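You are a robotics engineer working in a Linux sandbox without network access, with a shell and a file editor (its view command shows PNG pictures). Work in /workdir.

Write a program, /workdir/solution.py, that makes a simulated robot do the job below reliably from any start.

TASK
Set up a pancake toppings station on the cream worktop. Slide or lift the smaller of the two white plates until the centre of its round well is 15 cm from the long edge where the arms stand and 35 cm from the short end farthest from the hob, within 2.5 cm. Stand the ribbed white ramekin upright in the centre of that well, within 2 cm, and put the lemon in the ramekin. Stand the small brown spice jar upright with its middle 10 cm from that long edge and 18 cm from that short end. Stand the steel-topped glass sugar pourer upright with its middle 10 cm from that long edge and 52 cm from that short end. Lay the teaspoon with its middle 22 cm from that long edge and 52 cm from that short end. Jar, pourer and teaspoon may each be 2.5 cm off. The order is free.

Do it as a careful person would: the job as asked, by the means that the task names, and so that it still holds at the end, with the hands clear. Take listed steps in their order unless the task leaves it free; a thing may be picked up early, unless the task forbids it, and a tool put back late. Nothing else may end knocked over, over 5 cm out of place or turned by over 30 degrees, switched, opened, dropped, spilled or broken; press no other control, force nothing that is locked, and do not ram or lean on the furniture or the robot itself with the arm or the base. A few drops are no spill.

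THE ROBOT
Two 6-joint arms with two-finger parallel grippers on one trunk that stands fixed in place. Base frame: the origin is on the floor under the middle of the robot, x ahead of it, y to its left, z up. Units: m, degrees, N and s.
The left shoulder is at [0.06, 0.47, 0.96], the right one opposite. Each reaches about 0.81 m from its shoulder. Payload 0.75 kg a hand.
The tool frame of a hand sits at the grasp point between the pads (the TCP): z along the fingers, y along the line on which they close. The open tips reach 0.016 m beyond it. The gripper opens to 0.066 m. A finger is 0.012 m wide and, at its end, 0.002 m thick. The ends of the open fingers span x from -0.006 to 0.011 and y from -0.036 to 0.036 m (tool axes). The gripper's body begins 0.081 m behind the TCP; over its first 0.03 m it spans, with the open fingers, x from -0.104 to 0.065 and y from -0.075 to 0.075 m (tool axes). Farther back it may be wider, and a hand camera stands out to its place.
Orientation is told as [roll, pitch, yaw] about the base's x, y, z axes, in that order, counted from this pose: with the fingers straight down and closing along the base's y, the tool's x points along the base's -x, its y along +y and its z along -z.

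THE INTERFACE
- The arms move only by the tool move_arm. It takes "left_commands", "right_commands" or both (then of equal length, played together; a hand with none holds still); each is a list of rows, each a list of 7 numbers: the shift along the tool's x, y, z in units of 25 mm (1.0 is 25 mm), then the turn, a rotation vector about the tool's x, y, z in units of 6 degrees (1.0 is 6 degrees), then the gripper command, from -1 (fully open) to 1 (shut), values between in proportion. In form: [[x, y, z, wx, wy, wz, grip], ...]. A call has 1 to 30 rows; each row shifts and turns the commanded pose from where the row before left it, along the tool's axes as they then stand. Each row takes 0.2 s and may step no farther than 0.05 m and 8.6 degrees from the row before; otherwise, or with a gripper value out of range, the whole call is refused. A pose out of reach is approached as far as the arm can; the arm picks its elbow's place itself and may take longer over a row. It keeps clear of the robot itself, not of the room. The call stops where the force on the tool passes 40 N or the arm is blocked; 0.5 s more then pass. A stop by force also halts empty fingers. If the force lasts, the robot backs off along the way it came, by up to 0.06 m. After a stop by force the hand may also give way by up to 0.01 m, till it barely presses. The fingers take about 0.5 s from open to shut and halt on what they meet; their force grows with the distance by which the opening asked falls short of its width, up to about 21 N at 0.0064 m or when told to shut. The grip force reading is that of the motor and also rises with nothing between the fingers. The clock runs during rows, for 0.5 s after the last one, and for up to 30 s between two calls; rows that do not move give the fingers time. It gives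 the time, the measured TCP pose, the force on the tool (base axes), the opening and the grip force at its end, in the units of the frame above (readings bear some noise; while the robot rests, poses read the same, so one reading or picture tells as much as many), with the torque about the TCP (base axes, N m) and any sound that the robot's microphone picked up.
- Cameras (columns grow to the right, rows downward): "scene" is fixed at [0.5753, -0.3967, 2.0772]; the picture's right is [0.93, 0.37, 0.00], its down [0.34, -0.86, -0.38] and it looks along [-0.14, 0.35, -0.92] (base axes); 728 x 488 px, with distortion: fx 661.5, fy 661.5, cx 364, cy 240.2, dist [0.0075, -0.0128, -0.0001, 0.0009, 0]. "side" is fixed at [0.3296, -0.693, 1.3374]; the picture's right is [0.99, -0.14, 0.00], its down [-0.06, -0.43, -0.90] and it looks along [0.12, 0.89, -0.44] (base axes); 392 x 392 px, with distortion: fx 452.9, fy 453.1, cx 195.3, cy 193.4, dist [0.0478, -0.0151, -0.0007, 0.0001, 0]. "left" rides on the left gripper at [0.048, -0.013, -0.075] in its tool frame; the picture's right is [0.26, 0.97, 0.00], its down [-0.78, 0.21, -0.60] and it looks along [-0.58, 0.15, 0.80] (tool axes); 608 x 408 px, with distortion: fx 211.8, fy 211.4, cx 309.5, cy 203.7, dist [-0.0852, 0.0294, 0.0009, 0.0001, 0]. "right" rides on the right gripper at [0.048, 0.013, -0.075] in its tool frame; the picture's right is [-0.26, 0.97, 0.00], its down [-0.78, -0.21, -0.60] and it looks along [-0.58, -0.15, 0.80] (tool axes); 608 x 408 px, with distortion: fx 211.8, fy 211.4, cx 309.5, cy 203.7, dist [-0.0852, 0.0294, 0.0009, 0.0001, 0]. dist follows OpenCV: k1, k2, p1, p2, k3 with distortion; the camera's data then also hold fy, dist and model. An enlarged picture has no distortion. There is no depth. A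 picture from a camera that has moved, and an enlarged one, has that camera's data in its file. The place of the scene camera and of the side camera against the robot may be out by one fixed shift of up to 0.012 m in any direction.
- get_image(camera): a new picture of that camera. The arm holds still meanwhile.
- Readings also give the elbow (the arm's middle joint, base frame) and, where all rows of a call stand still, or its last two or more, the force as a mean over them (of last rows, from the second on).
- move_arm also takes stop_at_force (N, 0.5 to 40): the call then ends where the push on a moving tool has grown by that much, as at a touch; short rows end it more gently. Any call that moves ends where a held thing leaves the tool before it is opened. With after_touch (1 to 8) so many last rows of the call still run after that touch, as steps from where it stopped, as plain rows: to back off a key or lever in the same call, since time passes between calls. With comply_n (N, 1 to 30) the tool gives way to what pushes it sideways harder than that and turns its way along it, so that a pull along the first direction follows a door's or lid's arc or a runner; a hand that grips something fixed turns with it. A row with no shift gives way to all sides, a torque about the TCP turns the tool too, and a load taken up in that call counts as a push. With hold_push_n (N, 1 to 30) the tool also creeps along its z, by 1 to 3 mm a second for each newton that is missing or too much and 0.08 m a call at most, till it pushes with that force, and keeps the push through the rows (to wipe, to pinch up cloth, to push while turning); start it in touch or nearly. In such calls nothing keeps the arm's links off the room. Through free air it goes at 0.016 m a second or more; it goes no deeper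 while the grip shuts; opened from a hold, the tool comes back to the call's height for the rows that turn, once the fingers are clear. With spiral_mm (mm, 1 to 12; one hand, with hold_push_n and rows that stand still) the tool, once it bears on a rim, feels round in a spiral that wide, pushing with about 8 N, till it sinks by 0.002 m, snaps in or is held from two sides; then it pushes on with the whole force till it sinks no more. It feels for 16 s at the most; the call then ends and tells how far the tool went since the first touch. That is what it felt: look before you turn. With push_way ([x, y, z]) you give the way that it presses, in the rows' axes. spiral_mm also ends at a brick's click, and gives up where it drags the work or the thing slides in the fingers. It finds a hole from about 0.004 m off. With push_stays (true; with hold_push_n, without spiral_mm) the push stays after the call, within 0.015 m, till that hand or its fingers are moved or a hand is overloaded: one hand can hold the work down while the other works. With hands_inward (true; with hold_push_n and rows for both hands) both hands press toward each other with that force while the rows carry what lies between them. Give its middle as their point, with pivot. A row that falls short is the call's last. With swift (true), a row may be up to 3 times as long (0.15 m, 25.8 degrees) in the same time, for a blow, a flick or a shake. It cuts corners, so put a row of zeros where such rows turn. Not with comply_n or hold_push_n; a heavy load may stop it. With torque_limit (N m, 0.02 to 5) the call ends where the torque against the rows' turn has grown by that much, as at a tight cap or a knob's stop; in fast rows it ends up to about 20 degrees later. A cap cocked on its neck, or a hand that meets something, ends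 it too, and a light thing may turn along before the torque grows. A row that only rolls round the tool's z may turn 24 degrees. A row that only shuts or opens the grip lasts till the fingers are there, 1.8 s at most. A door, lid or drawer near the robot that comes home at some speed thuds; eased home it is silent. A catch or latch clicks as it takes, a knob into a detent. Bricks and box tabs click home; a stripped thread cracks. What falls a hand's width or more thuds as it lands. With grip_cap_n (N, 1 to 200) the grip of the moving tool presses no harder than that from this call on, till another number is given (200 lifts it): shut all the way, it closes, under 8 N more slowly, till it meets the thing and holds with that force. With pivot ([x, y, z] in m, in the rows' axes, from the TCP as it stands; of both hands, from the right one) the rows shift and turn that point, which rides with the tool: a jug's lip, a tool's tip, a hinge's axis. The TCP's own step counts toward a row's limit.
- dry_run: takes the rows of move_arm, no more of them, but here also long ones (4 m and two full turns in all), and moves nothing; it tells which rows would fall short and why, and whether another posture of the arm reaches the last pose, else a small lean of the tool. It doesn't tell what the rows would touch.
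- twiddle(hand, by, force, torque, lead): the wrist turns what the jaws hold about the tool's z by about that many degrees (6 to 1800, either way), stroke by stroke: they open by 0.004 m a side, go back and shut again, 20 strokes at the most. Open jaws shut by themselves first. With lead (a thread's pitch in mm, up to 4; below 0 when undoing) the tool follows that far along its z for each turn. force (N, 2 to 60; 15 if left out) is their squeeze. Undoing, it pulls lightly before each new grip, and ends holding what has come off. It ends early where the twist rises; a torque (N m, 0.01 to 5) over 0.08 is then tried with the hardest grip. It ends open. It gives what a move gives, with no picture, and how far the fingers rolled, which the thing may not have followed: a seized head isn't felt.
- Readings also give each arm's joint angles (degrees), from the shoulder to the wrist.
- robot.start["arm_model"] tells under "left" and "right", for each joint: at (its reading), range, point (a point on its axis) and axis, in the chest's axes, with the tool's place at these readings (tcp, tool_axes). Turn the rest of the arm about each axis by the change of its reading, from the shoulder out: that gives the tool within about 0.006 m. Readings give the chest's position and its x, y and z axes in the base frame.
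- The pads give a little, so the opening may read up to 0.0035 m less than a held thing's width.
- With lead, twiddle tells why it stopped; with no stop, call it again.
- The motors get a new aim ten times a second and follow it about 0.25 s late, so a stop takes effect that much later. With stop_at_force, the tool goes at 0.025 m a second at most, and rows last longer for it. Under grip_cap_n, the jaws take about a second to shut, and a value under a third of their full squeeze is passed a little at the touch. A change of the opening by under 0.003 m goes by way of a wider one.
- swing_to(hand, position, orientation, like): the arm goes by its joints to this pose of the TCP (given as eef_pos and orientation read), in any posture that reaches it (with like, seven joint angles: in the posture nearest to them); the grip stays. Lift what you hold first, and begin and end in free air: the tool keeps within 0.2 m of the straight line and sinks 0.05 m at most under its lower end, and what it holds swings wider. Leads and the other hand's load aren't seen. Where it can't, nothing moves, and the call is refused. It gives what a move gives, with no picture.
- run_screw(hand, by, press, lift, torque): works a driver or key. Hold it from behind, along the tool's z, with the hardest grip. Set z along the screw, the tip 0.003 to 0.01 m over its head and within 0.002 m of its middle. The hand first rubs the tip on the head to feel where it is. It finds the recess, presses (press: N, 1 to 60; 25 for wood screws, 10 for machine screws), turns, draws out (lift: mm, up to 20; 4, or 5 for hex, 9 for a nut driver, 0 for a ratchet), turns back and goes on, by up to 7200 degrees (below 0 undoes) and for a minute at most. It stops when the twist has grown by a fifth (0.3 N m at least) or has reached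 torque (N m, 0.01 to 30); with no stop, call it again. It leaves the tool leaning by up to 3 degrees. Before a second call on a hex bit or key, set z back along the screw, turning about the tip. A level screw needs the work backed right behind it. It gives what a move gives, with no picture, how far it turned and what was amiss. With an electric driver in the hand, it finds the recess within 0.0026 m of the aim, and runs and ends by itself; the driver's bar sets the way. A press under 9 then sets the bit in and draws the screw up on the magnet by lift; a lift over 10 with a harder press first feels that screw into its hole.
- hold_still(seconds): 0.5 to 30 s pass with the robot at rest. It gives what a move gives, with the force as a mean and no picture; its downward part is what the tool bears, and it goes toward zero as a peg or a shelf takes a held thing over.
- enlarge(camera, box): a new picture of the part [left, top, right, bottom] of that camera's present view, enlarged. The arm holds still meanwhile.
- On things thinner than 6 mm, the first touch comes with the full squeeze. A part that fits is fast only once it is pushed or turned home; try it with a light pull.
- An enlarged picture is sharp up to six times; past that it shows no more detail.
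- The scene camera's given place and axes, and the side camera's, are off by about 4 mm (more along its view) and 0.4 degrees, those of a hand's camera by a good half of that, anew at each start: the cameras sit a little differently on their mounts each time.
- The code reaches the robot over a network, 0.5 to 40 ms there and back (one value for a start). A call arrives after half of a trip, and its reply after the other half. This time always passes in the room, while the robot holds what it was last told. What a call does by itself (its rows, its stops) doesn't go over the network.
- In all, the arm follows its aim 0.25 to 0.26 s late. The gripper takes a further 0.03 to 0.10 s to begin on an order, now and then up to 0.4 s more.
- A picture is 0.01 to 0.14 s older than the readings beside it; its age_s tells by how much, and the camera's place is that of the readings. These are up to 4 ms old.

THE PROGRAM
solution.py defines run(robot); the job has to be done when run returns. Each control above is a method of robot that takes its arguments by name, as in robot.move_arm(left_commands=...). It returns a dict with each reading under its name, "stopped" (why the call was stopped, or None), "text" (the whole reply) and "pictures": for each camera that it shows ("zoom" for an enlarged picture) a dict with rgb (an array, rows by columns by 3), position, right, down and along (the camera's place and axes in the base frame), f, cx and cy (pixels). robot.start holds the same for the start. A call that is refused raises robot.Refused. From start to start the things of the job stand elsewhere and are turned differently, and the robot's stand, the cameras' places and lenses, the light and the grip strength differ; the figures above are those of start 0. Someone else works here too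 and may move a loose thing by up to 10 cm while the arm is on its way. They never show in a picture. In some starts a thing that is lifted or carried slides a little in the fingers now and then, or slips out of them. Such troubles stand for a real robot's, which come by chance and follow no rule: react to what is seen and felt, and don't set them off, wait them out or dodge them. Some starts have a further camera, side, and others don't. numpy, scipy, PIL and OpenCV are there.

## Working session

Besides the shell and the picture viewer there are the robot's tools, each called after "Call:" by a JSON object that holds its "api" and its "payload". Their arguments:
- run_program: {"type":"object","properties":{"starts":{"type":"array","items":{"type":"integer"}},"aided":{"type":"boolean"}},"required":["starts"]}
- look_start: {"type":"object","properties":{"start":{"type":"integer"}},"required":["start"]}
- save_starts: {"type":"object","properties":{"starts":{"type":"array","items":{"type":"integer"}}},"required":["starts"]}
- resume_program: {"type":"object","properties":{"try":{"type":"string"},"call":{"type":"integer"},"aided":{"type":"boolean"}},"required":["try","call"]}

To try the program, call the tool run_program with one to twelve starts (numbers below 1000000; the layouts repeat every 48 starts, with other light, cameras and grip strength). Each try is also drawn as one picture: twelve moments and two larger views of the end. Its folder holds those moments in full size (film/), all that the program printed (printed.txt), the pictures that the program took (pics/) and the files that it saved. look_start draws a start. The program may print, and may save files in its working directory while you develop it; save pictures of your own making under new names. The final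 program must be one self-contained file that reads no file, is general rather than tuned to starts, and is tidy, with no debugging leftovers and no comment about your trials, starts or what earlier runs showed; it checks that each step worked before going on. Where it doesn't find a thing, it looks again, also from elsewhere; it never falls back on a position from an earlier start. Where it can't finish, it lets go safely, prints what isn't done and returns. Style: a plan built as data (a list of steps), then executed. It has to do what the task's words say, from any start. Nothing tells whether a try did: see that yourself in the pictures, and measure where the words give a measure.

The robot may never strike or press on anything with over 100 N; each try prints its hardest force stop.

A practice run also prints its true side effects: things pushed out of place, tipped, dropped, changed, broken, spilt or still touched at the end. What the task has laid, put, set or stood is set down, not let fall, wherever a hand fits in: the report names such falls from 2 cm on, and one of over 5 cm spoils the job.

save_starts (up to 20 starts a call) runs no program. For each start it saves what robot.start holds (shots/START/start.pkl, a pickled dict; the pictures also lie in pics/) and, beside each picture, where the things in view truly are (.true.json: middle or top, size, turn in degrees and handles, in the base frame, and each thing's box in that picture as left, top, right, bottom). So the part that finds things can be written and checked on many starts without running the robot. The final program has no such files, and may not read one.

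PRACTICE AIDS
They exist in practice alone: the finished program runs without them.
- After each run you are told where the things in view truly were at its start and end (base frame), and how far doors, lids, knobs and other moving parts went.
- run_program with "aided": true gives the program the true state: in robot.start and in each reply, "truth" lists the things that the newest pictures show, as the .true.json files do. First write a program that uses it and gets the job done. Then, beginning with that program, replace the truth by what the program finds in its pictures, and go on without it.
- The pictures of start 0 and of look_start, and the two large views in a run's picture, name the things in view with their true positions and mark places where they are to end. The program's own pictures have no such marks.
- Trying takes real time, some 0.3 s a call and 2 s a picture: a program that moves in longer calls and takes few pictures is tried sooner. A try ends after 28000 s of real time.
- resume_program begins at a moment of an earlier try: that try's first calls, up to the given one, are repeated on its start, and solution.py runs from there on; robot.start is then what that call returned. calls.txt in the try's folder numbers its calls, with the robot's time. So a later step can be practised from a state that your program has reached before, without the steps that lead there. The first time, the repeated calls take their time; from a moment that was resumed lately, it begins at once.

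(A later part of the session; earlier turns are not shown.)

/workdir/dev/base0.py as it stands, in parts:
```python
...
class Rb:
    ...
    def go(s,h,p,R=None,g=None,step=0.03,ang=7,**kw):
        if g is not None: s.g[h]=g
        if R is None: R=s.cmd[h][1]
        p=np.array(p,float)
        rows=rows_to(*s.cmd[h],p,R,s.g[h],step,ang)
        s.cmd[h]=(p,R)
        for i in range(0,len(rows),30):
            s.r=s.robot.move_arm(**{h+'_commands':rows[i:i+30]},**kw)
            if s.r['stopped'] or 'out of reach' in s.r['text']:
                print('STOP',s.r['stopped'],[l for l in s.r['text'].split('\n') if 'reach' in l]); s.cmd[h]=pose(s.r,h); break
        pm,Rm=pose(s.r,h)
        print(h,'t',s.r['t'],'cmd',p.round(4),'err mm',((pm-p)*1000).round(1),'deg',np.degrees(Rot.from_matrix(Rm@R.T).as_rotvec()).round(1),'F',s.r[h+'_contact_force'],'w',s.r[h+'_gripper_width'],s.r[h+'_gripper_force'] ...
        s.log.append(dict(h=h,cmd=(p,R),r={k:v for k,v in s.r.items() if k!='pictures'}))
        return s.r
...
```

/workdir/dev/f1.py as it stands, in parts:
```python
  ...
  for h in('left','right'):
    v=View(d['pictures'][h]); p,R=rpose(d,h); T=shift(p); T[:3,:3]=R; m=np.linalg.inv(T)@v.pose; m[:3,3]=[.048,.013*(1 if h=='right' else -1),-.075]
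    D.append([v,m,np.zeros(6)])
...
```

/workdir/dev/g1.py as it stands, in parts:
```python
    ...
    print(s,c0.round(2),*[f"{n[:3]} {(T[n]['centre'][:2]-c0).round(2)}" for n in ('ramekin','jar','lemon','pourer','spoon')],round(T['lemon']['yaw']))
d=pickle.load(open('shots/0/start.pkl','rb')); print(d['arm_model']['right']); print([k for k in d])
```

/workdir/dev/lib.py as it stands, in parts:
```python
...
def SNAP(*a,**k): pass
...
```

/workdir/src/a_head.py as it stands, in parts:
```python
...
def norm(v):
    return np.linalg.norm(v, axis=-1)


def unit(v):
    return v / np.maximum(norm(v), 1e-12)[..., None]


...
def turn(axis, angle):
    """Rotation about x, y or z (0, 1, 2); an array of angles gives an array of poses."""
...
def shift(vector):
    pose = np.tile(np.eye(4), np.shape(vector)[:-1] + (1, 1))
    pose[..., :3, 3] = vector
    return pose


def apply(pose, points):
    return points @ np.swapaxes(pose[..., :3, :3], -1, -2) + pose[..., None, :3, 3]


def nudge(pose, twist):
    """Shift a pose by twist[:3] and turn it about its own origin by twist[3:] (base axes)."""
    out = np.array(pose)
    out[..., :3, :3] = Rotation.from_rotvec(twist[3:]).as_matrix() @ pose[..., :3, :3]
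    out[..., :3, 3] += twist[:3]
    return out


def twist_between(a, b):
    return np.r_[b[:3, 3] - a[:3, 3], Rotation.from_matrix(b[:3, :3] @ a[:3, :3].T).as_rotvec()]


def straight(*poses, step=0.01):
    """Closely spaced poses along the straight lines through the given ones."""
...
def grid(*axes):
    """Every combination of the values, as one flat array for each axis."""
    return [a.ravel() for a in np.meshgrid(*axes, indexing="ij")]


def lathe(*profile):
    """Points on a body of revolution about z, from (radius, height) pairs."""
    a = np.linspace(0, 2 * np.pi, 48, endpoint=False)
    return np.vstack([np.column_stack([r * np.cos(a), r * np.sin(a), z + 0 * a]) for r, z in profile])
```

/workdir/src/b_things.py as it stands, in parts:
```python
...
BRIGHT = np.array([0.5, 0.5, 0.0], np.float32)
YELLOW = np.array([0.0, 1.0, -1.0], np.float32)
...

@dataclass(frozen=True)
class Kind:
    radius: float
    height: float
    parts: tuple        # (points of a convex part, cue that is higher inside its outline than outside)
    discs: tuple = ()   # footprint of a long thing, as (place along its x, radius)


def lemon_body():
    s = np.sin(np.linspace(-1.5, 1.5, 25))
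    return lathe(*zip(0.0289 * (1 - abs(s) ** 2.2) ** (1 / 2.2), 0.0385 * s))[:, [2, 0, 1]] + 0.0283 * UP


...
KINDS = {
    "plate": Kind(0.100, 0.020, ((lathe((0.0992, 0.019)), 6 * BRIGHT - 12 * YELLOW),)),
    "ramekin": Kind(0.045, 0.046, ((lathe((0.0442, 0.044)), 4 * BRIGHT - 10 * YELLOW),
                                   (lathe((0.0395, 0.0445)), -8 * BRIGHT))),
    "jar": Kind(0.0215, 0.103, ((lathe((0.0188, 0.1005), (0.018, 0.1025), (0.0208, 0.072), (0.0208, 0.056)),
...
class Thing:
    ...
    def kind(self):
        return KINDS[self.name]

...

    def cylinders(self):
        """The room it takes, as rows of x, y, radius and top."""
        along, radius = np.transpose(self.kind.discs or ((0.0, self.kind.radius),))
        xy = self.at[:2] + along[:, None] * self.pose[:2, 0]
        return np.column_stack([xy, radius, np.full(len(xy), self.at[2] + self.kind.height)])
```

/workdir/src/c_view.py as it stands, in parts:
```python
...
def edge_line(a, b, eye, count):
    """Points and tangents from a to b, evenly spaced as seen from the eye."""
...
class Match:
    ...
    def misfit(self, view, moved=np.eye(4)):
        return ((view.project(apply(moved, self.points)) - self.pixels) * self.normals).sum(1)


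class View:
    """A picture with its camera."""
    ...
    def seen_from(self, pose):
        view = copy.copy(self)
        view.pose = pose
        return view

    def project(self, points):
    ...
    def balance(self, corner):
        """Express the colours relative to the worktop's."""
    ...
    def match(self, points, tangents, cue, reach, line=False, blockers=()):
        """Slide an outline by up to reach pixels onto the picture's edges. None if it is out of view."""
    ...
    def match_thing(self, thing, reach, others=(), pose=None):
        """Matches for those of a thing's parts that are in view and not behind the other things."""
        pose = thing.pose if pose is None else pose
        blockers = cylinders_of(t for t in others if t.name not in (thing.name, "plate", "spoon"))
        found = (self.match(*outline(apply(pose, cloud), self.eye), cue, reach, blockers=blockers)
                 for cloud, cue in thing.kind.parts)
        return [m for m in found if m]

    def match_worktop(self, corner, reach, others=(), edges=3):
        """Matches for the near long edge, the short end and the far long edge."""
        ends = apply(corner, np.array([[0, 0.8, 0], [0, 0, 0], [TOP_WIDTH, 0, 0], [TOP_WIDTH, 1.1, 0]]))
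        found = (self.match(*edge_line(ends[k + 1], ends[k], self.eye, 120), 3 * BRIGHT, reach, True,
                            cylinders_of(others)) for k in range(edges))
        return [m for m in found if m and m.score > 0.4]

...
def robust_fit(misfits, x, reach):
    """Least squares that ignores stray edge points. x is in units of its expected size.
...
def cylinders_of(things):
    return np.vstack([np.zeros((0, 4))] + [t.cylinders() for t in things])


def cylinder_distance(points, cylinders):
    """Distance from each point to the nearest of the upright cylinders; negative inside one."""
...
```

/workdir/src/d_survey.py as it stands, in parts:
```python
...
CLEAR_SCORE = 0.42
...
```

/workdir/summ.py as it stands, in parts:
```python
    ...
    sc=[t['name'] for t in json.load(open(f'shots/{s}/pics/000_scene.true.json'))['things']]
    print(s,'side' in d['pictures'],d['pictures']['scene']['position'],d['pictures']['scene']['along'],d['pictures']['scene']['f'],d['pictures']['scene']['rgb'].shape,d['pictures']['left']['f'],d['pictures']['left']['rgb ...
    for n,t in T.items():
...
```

View /workdir/v/a.png

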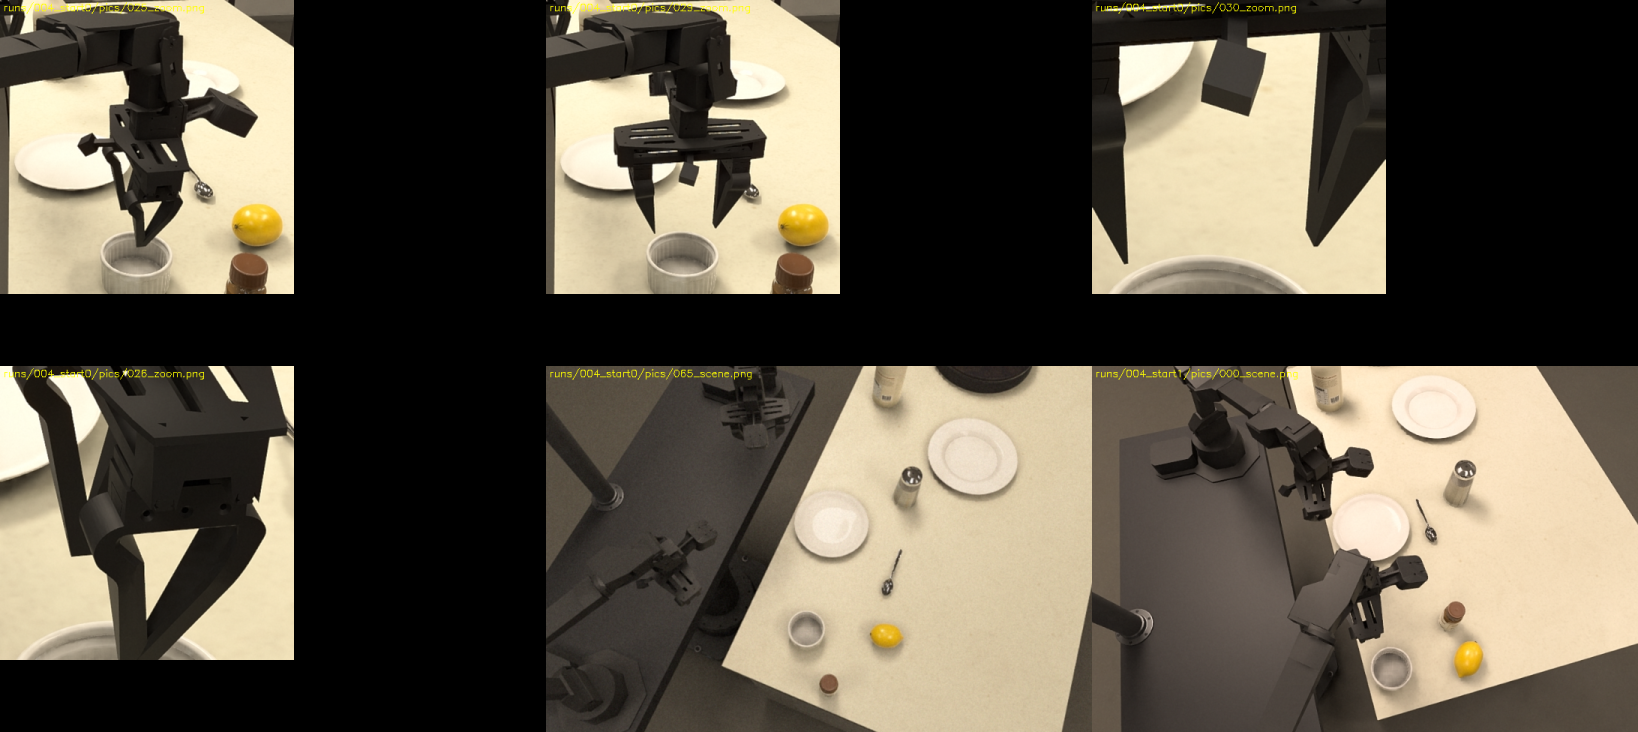

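```bash
cd /workdir && cat > src/e_arm.py <<'E'
# ---------------------------------------------------------------- the arms

OPEN = 0.066
DOWN = turn(1, np.pi)   # fingers straight down
FRICTION = np.array([0.2, 0.85, 0.65, 0.35, 0.35, 0.35]) * DEG  # how far each joint trails its aim
JOINT_RANGE = np.array([[-170, -150, 18, -110, 15, -150], [170, -11, 150, 110, 121, 150]]) * DEG
EASY_RANGE = np.array([[-120, -120, 45, -30, 35, -50], [120, -18, 125, 30, 105, 50]]) * DEG
TRAVEL_Z = TOP_Z + 0.17     # an empty hand crosses the worktop wholly above this


class Setback(Exception):
    """A step cannot go on as it was planned."""


def hand_balls(opening):
    """The room a hand takes, as rows of x, y, z and radius in its tool frame. The fingers come first."""
    finger = [(0.003, 0.002, 0.011, 0.005), (0.002, 0.005, 0.0, 0.009), (0, 0.010, -0.016, 0.014),
              (0, 0.015, -0.04, 0.023), (0, 0.017, -0.065, 0.028)]
    fingers = [(x, side * (opening / 2 + y), z, r) for x, y, z, r in finger for side in (-1, 1)]
    rail = [(x, y, -0.098, 0.022) for x in (-0.012, 0.012) for y in (-0.06, -0.03, 0.03, 0.06)]
    cameras = [(0.05, -0.013, -0.078, 0.017), (0.05, 0.013, -0.078, 0.017), (-0.075, 0, -0.11, 0.036)]
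    return np.array(fingers + rail + cameras + [(0, 0, -0.125, 0.04), (0, 0, -0.19, 0.047)])


def fingertip_outline(side, eye):
    """Points and tangents on the outline that an open finger's end shows to the hand camera (tool frame)."""
    corners = np.array([(12.1, 11, -4), (8.2, 2, 16), (8.2, 0.3, 16), (-1.7, 0.3, 16), (-12, 3, -14)]) / 1000
    corners = (corners + [0, OPEN / 2, 0]) * [1, side, 1]
    lines = [edge_line(*corners[[i, j][::side]], eye, 14) for i, j in ((0, 1), (2, 3), (3, 4))]
    return np.vstack([points[1:-1] for points, _ in lines]), -np.vstack([tangents[1:-1] for _, tangents in lines])


class Arm:
    """One arm. Its poses are true ones, in the map's frame: the readings plus the error that its camera finds."""

    def __init__(self, robot, side):
        self.robot, self.side = robot, side
        self.sign = 1 if side == "left" else -1
        model = robot.start["arm_model"][side]
        joints = np.array([model["point"][i] for i in (1, 3, 5)] + [model["tcp"]])
        self.shoulder = joints[0] + robot.start["chest position"]
        self.lengths = norm(np.diff(joints, axis=0))
        self.error = np.zeros(9)    # six joint offsets and a shift
        self.doubt = np.diag(np.r_[np.array([1, 1, 1, 2.5, 2.5, 2.5]) * DEG, 0.012, 0.012, 0.003] ** 2)
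        self.read(robot.start)
        self.aim = self.pose
        self.opening = OPEN
        self.sag = np.zeros(6)
        self.heading = np.zeros(6)
        self.looked_at = None
        self.mount = np.linalg.inv(self.pose) @ View(robot.start["pictures"][side]).pose
        self.mount[:3, 3] = 0.048, -0.013 * self.sign, -0.076

    def read(self, reply):
        pose = shift(reply[f"{self.side}_eef_pos"])
        pose[:3, :3] = Rotation.from_euler("xyz", reply[f"{self.side}_orientation"], degrees=True).as_matrix()
        self.joints = self.inverse(pose @ DOWN)
        self.width = reply[f"{self.side}_gripper_width"]

    # -- kinematics

    def forward(self, joints):
        pose = shift(self.shoulder)
        upper, fore, hand = self.lengths
        for k, (axis, length) in enumerate(((2, 0), (1, upper), (1, fore), (0, 0), (1, 0), (0, hand))):
            pose = pose @ turn(axis, joints[..., k]) @ shift([length, 0, 0])
        return pose @ turn(1, np.pi / 2)

    def wrist(self, poses):
        return poses[..., :3, 3] - self.lengths[2] * poses[..., :3, 2] - self.shoulder

    def inverse(self, poses):
        upper, fore, _ = self.lengths
        wrist = self.wrist(poses)
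        swing = np.arctan2(wrist[..., 1], wrist[..., 0])
        elbow = np.arccos(np.clip((norm(wrist) ** 2 - upper ** 2 - fore ** 2) / (2 * upper * fore), -1, 1))
        pitch = -np.arcsin(unit(wrist)[..., 2]) - np.arctan2(fore * np.sin(elbow), upper + fore * np.cos(elbow))
        m = turn(1, -pitch - elbow) @ turn(2, -swing) @ poses @ turn(1, -np.pi / 2)
        return np.stack([swing, pitch, elbow, np.arctan2(m[..., 1, 0], -m[..., 2, 0]),
                         np.arccos(np.clip(m[..., 0, 0], -1, 1)), np.arctan2(m[..., 0, 1], m[..., 0, 2])], -1)

    def pose_with(self, error):
        return shift(error[6:]) @ self.forward(self.joints + error[:6])

    @property
    def pose(self):
        return self.pose_with(self.error)

    def strain(self, poses):
        """How awkward the poses are for the arm: 0 when easy, 1 or more near a limit, infinite past it."""
        joints = self.inverse(poses)
        excess = ((joints[..., None, :] - EASY_RANGE) / (JOINT_RANGE - EASY_RANGE)).max(-2).clip(0)
        return np.where(excess.max(-1) > 1, np.inf, (excess ** 2).sum(-1))

    def above(self, poses):
        """The poses raised to travelling height and drawn in as far as the reach demands."""
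        balls = hand_balls(OPEN)
        lowest = (apply(poses, balls[:, :3])[..., 2] - balls[:, 3]).min(-1)
        poses = shift(np.maximum(TRAVEL_Z - lowest, 0)[..., None] * UP) @ poses
        wrist = self.wrist(poses)
        outward = wrist * [1, 1, 0]
        excess = norm(outward) - np.sqrt(np.maximum(0.565 ** 2 - wrist[..., 2] ** 2, 0))
        return shift(-np.maximum(excess, 0)[..., None] * unit(outward)) @ poses

    def facing(self, x, y, z, tilt=0.0):
        """The pose at a point with the hand turned away from the shoulder."""
        bearing = np.arctan2(y - self.shoulder[1], x - self.shoulder[0])
        return shift([x, y, z]) @ turn(2, bearing) @ turn(1, -tilt) @ DOWN

    # -- motion

    def send(self, aims, **options):
        rows = []
        for aim in aims:
            twist = twist_between(self.aim, aim)
            count = int(max(norm(twist[:3]) / 0.048, norm(twist[3:]) / (8.3 * DEG))) + 1
            for _ in range(count):
                local = twist.reshape(2, 3) @ self.aim[:3, :3] / count / [[0.025], [6 * DEG]]
                rows.append(local.ravel().tolist() + [float(1 - 2 * self.opening / OPEN)])
                self.aim = nudge(self.aim, twist / count)
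        for first in range(0, len(rows), 30):
            reply = self.robot.move_arm(**{f"{self.side}_commands": rows[first:first + 30]}, **options)
            self.read(reply)
            if reply["stopped"] or "out of reach" in reply["text"]:
                self.aim = self.forward(self.joints)
                raise Setback(reply["stopped"] or "out of reach")

    def follow(self, path, speed, free=True):
        """Go along the path, starting and ending gently, with each joint's aim ahead by its friction and sag.

        After a move through free air, what is left between aim and reading is the new sag.
        """
        joints = self.inverse(shift(-self.error[6:]) @ path) - self.error[:6]
        seconds = np.maximum(norm(np.diff(path[:, :3, 3], axis=0)) / speed, norm(np.diff(joints, axis=0)) / 0.5)
        clock = np.r_[0, np.cumsum(seconds + 1e-6)]
        stretches = np.linspace(0, clock[-1], int(clock[-1] / 5) + 2)
        before = self.joints
        for begin, end in zip(stretches, stretches[1:]):
            phase = np.linspace(0, 1, int((end - begin) / 0.2) + 4)[1:]
            aims = []
            for moment in begin + (end - begin) * phase ** 2 * (3 - 2 * phase):
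                now = np.array([np.interp(moment, clock, column) for column in joints.T])
                self.heading = np.clip(self.heading + (now - before) / (0.25 * DEG), -1, 1)
                ahead = now + self.sag + FRICTION * self.heading
                ahead[2] = max(ahead[2], 7 * DEG)
                aims.append(self.forward(ahead))
                before = now
            self.send(aims)
        if free:
            self.sag = self.inverse(self.aim) - self.joints - FRICTION * self.heading
        LOG('  mv', self.side[0], path[-1][:3, 3].round(3), 'err', (twist_between(path[-1], self.pose) * [1e3, 1e3, 1e3, 57, 57, 57]).round(1), 'q', (self.joints / DEG).round(), 'sag', (self.sag / DEG).round(1), 'h', self.heading.round(1), 'free' if free else 'contact')

    def settle(self, pose, within):
        for _ in range(3):
            if norm(self.pose[:3, 3] - pose[:3, 3]) > within:
                self.follow(straight(self.pose, pose), 0.03)

    def go(self, pose, speed=0.08, within=0.01):
        self.follow(straight(self.pose, pose), speed)
        self.settle(pose, within)

    def travel(self, pose):
        """Rise, then cross over everything to the pose at travelling height."""
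        ends = self.inverse(self.above(np.array([self.pose, pose])))
        path = self.above(self.forward(np.linspace(*ends, 30)))
        if norm(path[0, :3, 3] - self.pose[:3, 3]) > 0.01:
            self.follow(straight(self.pose, path[0]), 0.1)
        self.follow(straight(self.pose, *path[1:]), 0.14)

    def park(self):
        """Leave the worktop, so that the scene camera sees all of it."""
        pose = self.facing(0.14, 0.2 * self.sign, TOP_Z + 0.25)
        if norm(self.pose[:3, 3] - pose[:3, 3]) > 0.03:
            self.travel(pose)

    def grip(self, opening, **options):
        self.opening = min(opening, OPEN)
        self.send([self.aim] * 3, **options)
        LOG('  grip', self.side[0], round(opening, 4), '->', self.width)

    # -- the hand camera

    def picture(self):
        """A picture in the tool frame, with the fingers masked."""
        view = View(self.robot.get_image(camera=self.side)["pictures"][self.side]).seen_from(self.mount)
        if self.looked_at is None:
            view.pose = self.mount = self.find_mount(view)
        finger = np.array([(-4, 0, 16), (8, 0, 16), (8, 3, 16), (16, 25, -35), (28, 4, -45), (28, 30, -45),
                           (30, 30, -70), (-28, 5, -60), (-28, 5, -90)]) / 1000 + [0, self.width / 2, 0]
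        for side in (-1, 1):
            pixels = view.project(finger * [1, side, 1]).clip(-3000, 3000).astype(np.int32)
            cv2.fillConvexPoly(view.usable, cv2.convexHull(pixels), 0)
        view.usable = cv2.erode(view.usable, np.ones((13, 13), np.uint8))
        return view

    def find_mount(self, view):
        """Where the camera sits on the hand, from the open fingertips."""
        def seen(x):
            return view.seen_from(nudge(self.mount, x * np.repeat([0.003, 0.005], 3)))

        x = np.zeros(6)
        for reach in (14, 4, 3):
            matches = [seen(x).match(*fingertip_outline(side, view.eye), -4 * BRIGHT, reach) for side in (-1, 1)]
            if not all(m and m.score > 0.4 for m in matches):
                return self.mount
            x = robust_fit(lambda y: [m.misfit(seen(y)) for m in matches], x, reach)[0]
        LOG('  mount', self.side[0], (x * 3).round(1), [round(m.score, 2) for m in matches])
        return seen(x).pose

    def look(self, corner, landmarks, things):
        """Take a picture and find the hand's place in it from the worktop's edges and the landmarks."""
        view = self.picture()
        first = self.looked_at is None
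        travelled = 0 if first else min(1, 0.15 + 2 * norm(self.joints - self.looked_at))
        self.looked_at = self.joints
        self.doubt += np.diag((travelled * np.r_[np.repeat([0.25, 0.6], 3) * DEG, [0.001] * 3]) ** 2)
        spread = np.linalg.cholesky(self.doubt)

        def seen(x):
            return view.seen_from(self.pose_with(self.error + spread @ x) @ self.mount)

        x, doubt = np.zeros(9), np.eye(9)
        view = seen(x)
        view.balance(corner)
        for reach in (28, 10, 4, 3) if first else (12, 5, 3):
            now = seen(x)
            matches = now.match_worktop(corner, reach, things)
            matches += [m for t in landmarks for m in now.match_thing(t, reach, things) if m.score > CLEAR_SCORE]
            if matches:
                x, doubt = robust_fit(lambda y: [m.misfit(at) for at in [seen(y)] for m in matches], x, reach)
        view = seen(x)
        LOG('  look', self.side[0], 'jump', (twist_between(self.pose, self.pose_with(self.error + spread @ x)) * [1e3, 1e3, 1e3, 57, 57, 57]).round(1), 'n', len(matches), 'res', [float(np.median(abs(m.misfit(view))).round(1)) for m in matches if len(m.points)], 'e', ((self.error + spread @ x) * ([57] * 6 + [1e3] * 3)).round(1))
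        self.error, self.doubt = self.error + spread @ x, spread @ doubt @ spread.T
        SNAP(view, things)
        return view


E
cat > src/f_ways.py <<'E'
# ---------------------------------------------------------------- choosing a way

HOVER = 0.075   # the hand comes in along its fingers from this far off
CARRY_LIFT = 0.018


@dataclass(frozen=True)
class Grip:
    """How the hand takes a kind of thing."""
    height: float           # of the point that it takes, over the thing's foot
    opening: float          # on the way in
    held: tuple = (0, 0)    # least and greatest opening with the thing in the fingers
    depths: tuple = (0.0,)  # of that point beyond the TCP, the best first
    asides: tuple = (0.0,)  # of that point from the thing's middle, along the closing line
    leans: tuple = (0,)     # slopes of the closing line, in degrees
    tilt: float = 60        # greatest tilt of the fingers about the closing line, in degrees
    skew: float = np.inf    # how far the closing line may be from square to a long thing, in degrees
    touches: bool = False   # the fingertips go down until they touch


GRIPS = {
    "plate": Grip(0.009, 0.01, depths=(0.016,), tilt=45, touches=True),
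    "ramekin": Grip(0.037, 0.036, (0.001, 0.016), asides=(-0.042, 0.042), tilt=45),
    "jar": Grip(0.062, OPEN, (0.033, 0.048), tilt=70),
    "pourer": Grip(0.112, OPEN, (0.046, 0.064), tilt=70),
    "lemon": Grip(0.0283, OPEN, (0.046, 0.0645), depths=(0.003, 0.008), leans=tuple(range(-40, 41, 10)), skew=22),
    "spoon": Grip(0.001, 0.034, (0.0006, 0.014), depths=(0.016,), leans=(-12, -6, 0, 6, 12), skew=45, touches=True),
}


@dataclass
class Way:
    """An arm and its poses for taking a thing and for leaving it."""
    cost: float
    arm: Arm
    take: np.ndarray
    put: np.ndarray


def backed(poses, distance):
    return poses @ shift([0, 0, -distance])


def squeeze(gap, least, enough):
    """Cost of a narrow gap: 0 when it is enough, 1 at the least, infinite below that."""
    return np.where(gap < least, np.inf, ((enough - gap).clip(0) / (enough - least)) ** 2)


def pose_cost(arm, poses, grip, obstacles):
    """Cost of coming down to each of the poses: strain of the arm, and nearness to the worktop and other things."""
    cost = arm.strain(poses) + 0.3 * arm.strain(arm.above(backed(poses, HOVER)))
    usable = np.isfinite(cost)
    poses = poses[usable]
    balls = hand_balls(grip.opening)
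    height = apply(poses, balls[:, :3])[..., 2] - balls[:, 3] - TOP_Z
    gap = np.min([(cylinder_distance(apply(backed(poses, back), balls[:, :3]), obstacles) - balls[:, 3]).min(1)
                  for back in np.linspace(0, HOVER, 4)], axis=0)
    cost[usable] += 2 * squeeze(gap, 0.006, 0.03) + squeeze(height[:, 8:].min(1), 0.004, 0.02)
    if not grip.touches:
        cost[usable] += squeeze(height[:, :8].min(1), 0.001, 0.008)
    return cost


def best_way(arm, thing, goal, others, beneath=(), reserved=(), ahead=np.zeros(3)):
    """The cheapest way for the arm to bring the thing to the goal, or None.

    It is to rest on the things beneath, and to stay clear of the others and of the reserved places.
    """
    grip = GRIPS[thing.name]
    bearing, tilt, lean, aside, depth = grid(np.arange(0, 360, 10), np.arange(-30, grip.tilt + 1, 5),
                                             grip.leans, grip.asides, grip.depths)
    yaw = turn(2, thing.yaw + bearing * DEG)
    hands = (shift(ahead) @ yaw @ shift(np.column_stack([0 * aside, aside, grip.height + 0 * aside]))
             @ turn(0, lean * DEG) @ turn(1, -tilt * DEG) @ DOWN
             @ shift(np.column_stack([-0.003 + 0 * depth, 0 * depth, -depth])))
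    takes, puts = shift(thing.at) @ hands, shift(goal) @ hands
    plain = 0.5 * (tilt / grip.tilt) ** 2 + 0.5 * (lean / max(*grip.leans, 1)) ** 2 + 0.5 * (depth != grip.depths[0])
    skew = abs((bearing + 90) % 180 - 90) / grip.skew

    under = [t for t in others if t.bears(thing)]
    take_cost = pose_cost(arm, takes, grip, cylinders_of(t for t in others if t not in under))
    take_cost += plain + np.where(skew > 1, np.inf, 1.5 * skew ** 2)
    around = [t for t in others if t not in beneath]
    put_cost = pose_cost(arm, puts, grip, cylinders_of(around)) + plain
    if not beneath:
        spots = np.array([(side * x, 0, 0, r) for x, r in thing.kind.footprint for side in (-1, 1)])
        gap = cylinder_distance(apply(shift(goal) @ yaw, spots[:, :3]), cylinders_of([*around, *reserved]))
        put_cost += 2 * squeeze((gap - spots[:, 3]).min(1), 0.008, 0.03)

    i = np.argsort(take_cost)[:150, None]
    j = np.flatnonzero(np.isfinite(put_cost))[None, :]
    if thing.name == "lemon" and beneath:
        # The lemon is longer than the ramekin is wide: it goes in one end first, between level, steep fingers.
        change = ((abs(tilt[i] - tilt[j]) - 35) / 35) ** 2 + (lean[j] / 8) ** 2 + (tilt[j] / 35) ** 4
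    else:
        change = np.where((tilt[i] == tilt[j]) & (lean[i] == lean[j]), 0, np.inf)
    change = change + np.where((aside[i] == aside[j]) & (depth[i] == depth[j]), 0, np.inf)
    swivel = abs(arm.inverse(takes[i]) - arm.inverse(puts[j]))[..., [3, 5]].sum(-1) / (130 * DEG)
    cost = take_cost[i] + put_cost[j] + change + np.where(swivel > 1, np.inf, 0.5 * swivel ** 2)
    if not np.isfinite(cost).any():
        return None
    a, b = np.unravel_index(cost.argmin(), cost.shape)
    LOG('   way', thing.name, arm.side[0], 'cost', cost[a, b].round(2), take_cost[i[a, 0]].round(2), put_cost[j[0, b]].round(2), *[('b/t/l/a/d', bearing[k], tilt[k], lean[k], aside[k], depth[k]).__repr__().replace('np.int64', '').replace('np.float64', '') for k in (i[a, 0], j[0, b])], (arm.inverse(takes[i[a, 0]]) / DEG).round(), (arm.inverse(puts[j[0, b]]) / DEG).round())
    return Way(cost[a, b], arm, takes[i[a, 0]], puts[j[0, b]])


def carry_route(arm, end, thing, others):
    """A path from the hand's pose to just over the end that keeps the thing low, going round others where it can."""
    start = arm.pose
    foot = np.array([(x, 0, 0, r) for x, r in thing.kind.footprint])
    hand = hand_balls(arm.width)
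    centres = np.vstack([apply(np.linalg.inv(start) @ thing.pose, foot[:, :3]), hand[:, :3]])
    radii = np.r_[foot[:, 3], hand[:, 3]]
    hang = np.r_[0 * foot[:, 3], hand[:, 3]]
    twist = twist_between(start, end)
    phase = np.linspace(0, 1, 50)
    direct = np.array([nudge(start, twist * p) for p in phase])
    direct[:, 2, 3] = min(start[2, 3], end[2, 3])
    sideways = unit(np.cross(UP, twist[:3]))

    def route(early, late):
        bend = 3 * phase * (1 - phase) * (early * (1 - phase) + late * phase)
        path = shift(bend[:, None] * sideways) @ direct
        along = np.r_[0, np.cumsum(norm(np.diff(path[:, :3, 3], axis=0)))]
        margin = np.minimum(0.022, 0.003 + 0.4 * np.minimum(along, along[-1] - along))
        points = apply(path, centres)
        lift = np.zeros(len(path))
        lift[[0, -1]] = np.array([start[2, 3], end[2, 3]]) - direct[0, 2, 3]
        for x, y, radius, top in cylinders_of(others):
            near = norm(points[..., :2] - [x, y]) < radii + radius + margin[:, None]
            lift = np.maximum(lift, (near * (top + hang - points[..., 2])).max(1))
        lift = (lift - 1.5 * abs(along[:, None] - along)).max(1)
        path = shift((lift + CARRY_LIFT)[:, None] * UP) @ path
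        strain = np.minimum(arm.strain(path), 100).mean()
        return along[-1] * (1 + 60 * lift.mean()) + 5 * lift.max() + 0.3 * strain, path

    return [route(*bends) for bends in zip(*grid(*[np.arange(-0.24, 0.25, 0.06)] * 2))]


E
python3 - <<'E'
import re
p='/workdir/src/b_things.py'; s=open(p).read()
s=s.replace('''    discs: tuple = ()   # footprint of a long thing, as (place along its x, radius)
''','''    discs: tuple = ()   # footprint of a long thing, as (place along its x, radius)
    floor: float = 0.0  # of a dish: the height at which things rest in it

    @property
    def footprint(self):
        return self.discs or ((0.0, self.radius),)
''')
s=s.replace("6 * BRIGHT - 12 * YELLOW),)),","6 * BRIGHT - 12 * YELLOW),), floor=0.009),")
s=s.replace("(lathe((0.0395, 0.0445)), -8 * BRIGHT))),","(lathe((0.0395, 0.0445)), -8 * BRIGHT)), floor=0.011),")
s=s.replace("np.transpose(self.kind.discs or ((0.0, self.kind.radius),))","np.transpose(self.kind.footprint)")
s=s.replace("@dataclass\nclass Thing:","@dataclass(eq=False)\nclass Thing:")
s=s.replace('''    def cylinders(self):''','''    def bears(self, other):
        """Whether this is a dish that the other thing is in."""
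        inside = norm((other.at - self.at)[:2]) < self.kind.radius
        return self.kind.floor > 0 and other.name not in (self.name, "plate") and inside

    def cylinders(self):''')
open(p,'w').write(s)
E
tail -c 100 src/b_things.py | cat -A | tail -4; tail -c 100 src/d_survey.py | cat -A | tail -4
```

```text
 0]$
        return np.column_stack([xy, radius, np.full(len(xy), self.at[2] + self.kind.height)])$
$
$
t(likeness), 2), round(score, 2))$
    return max(found, key=lambda f: f[0])[1] if found else None$
$
$
```

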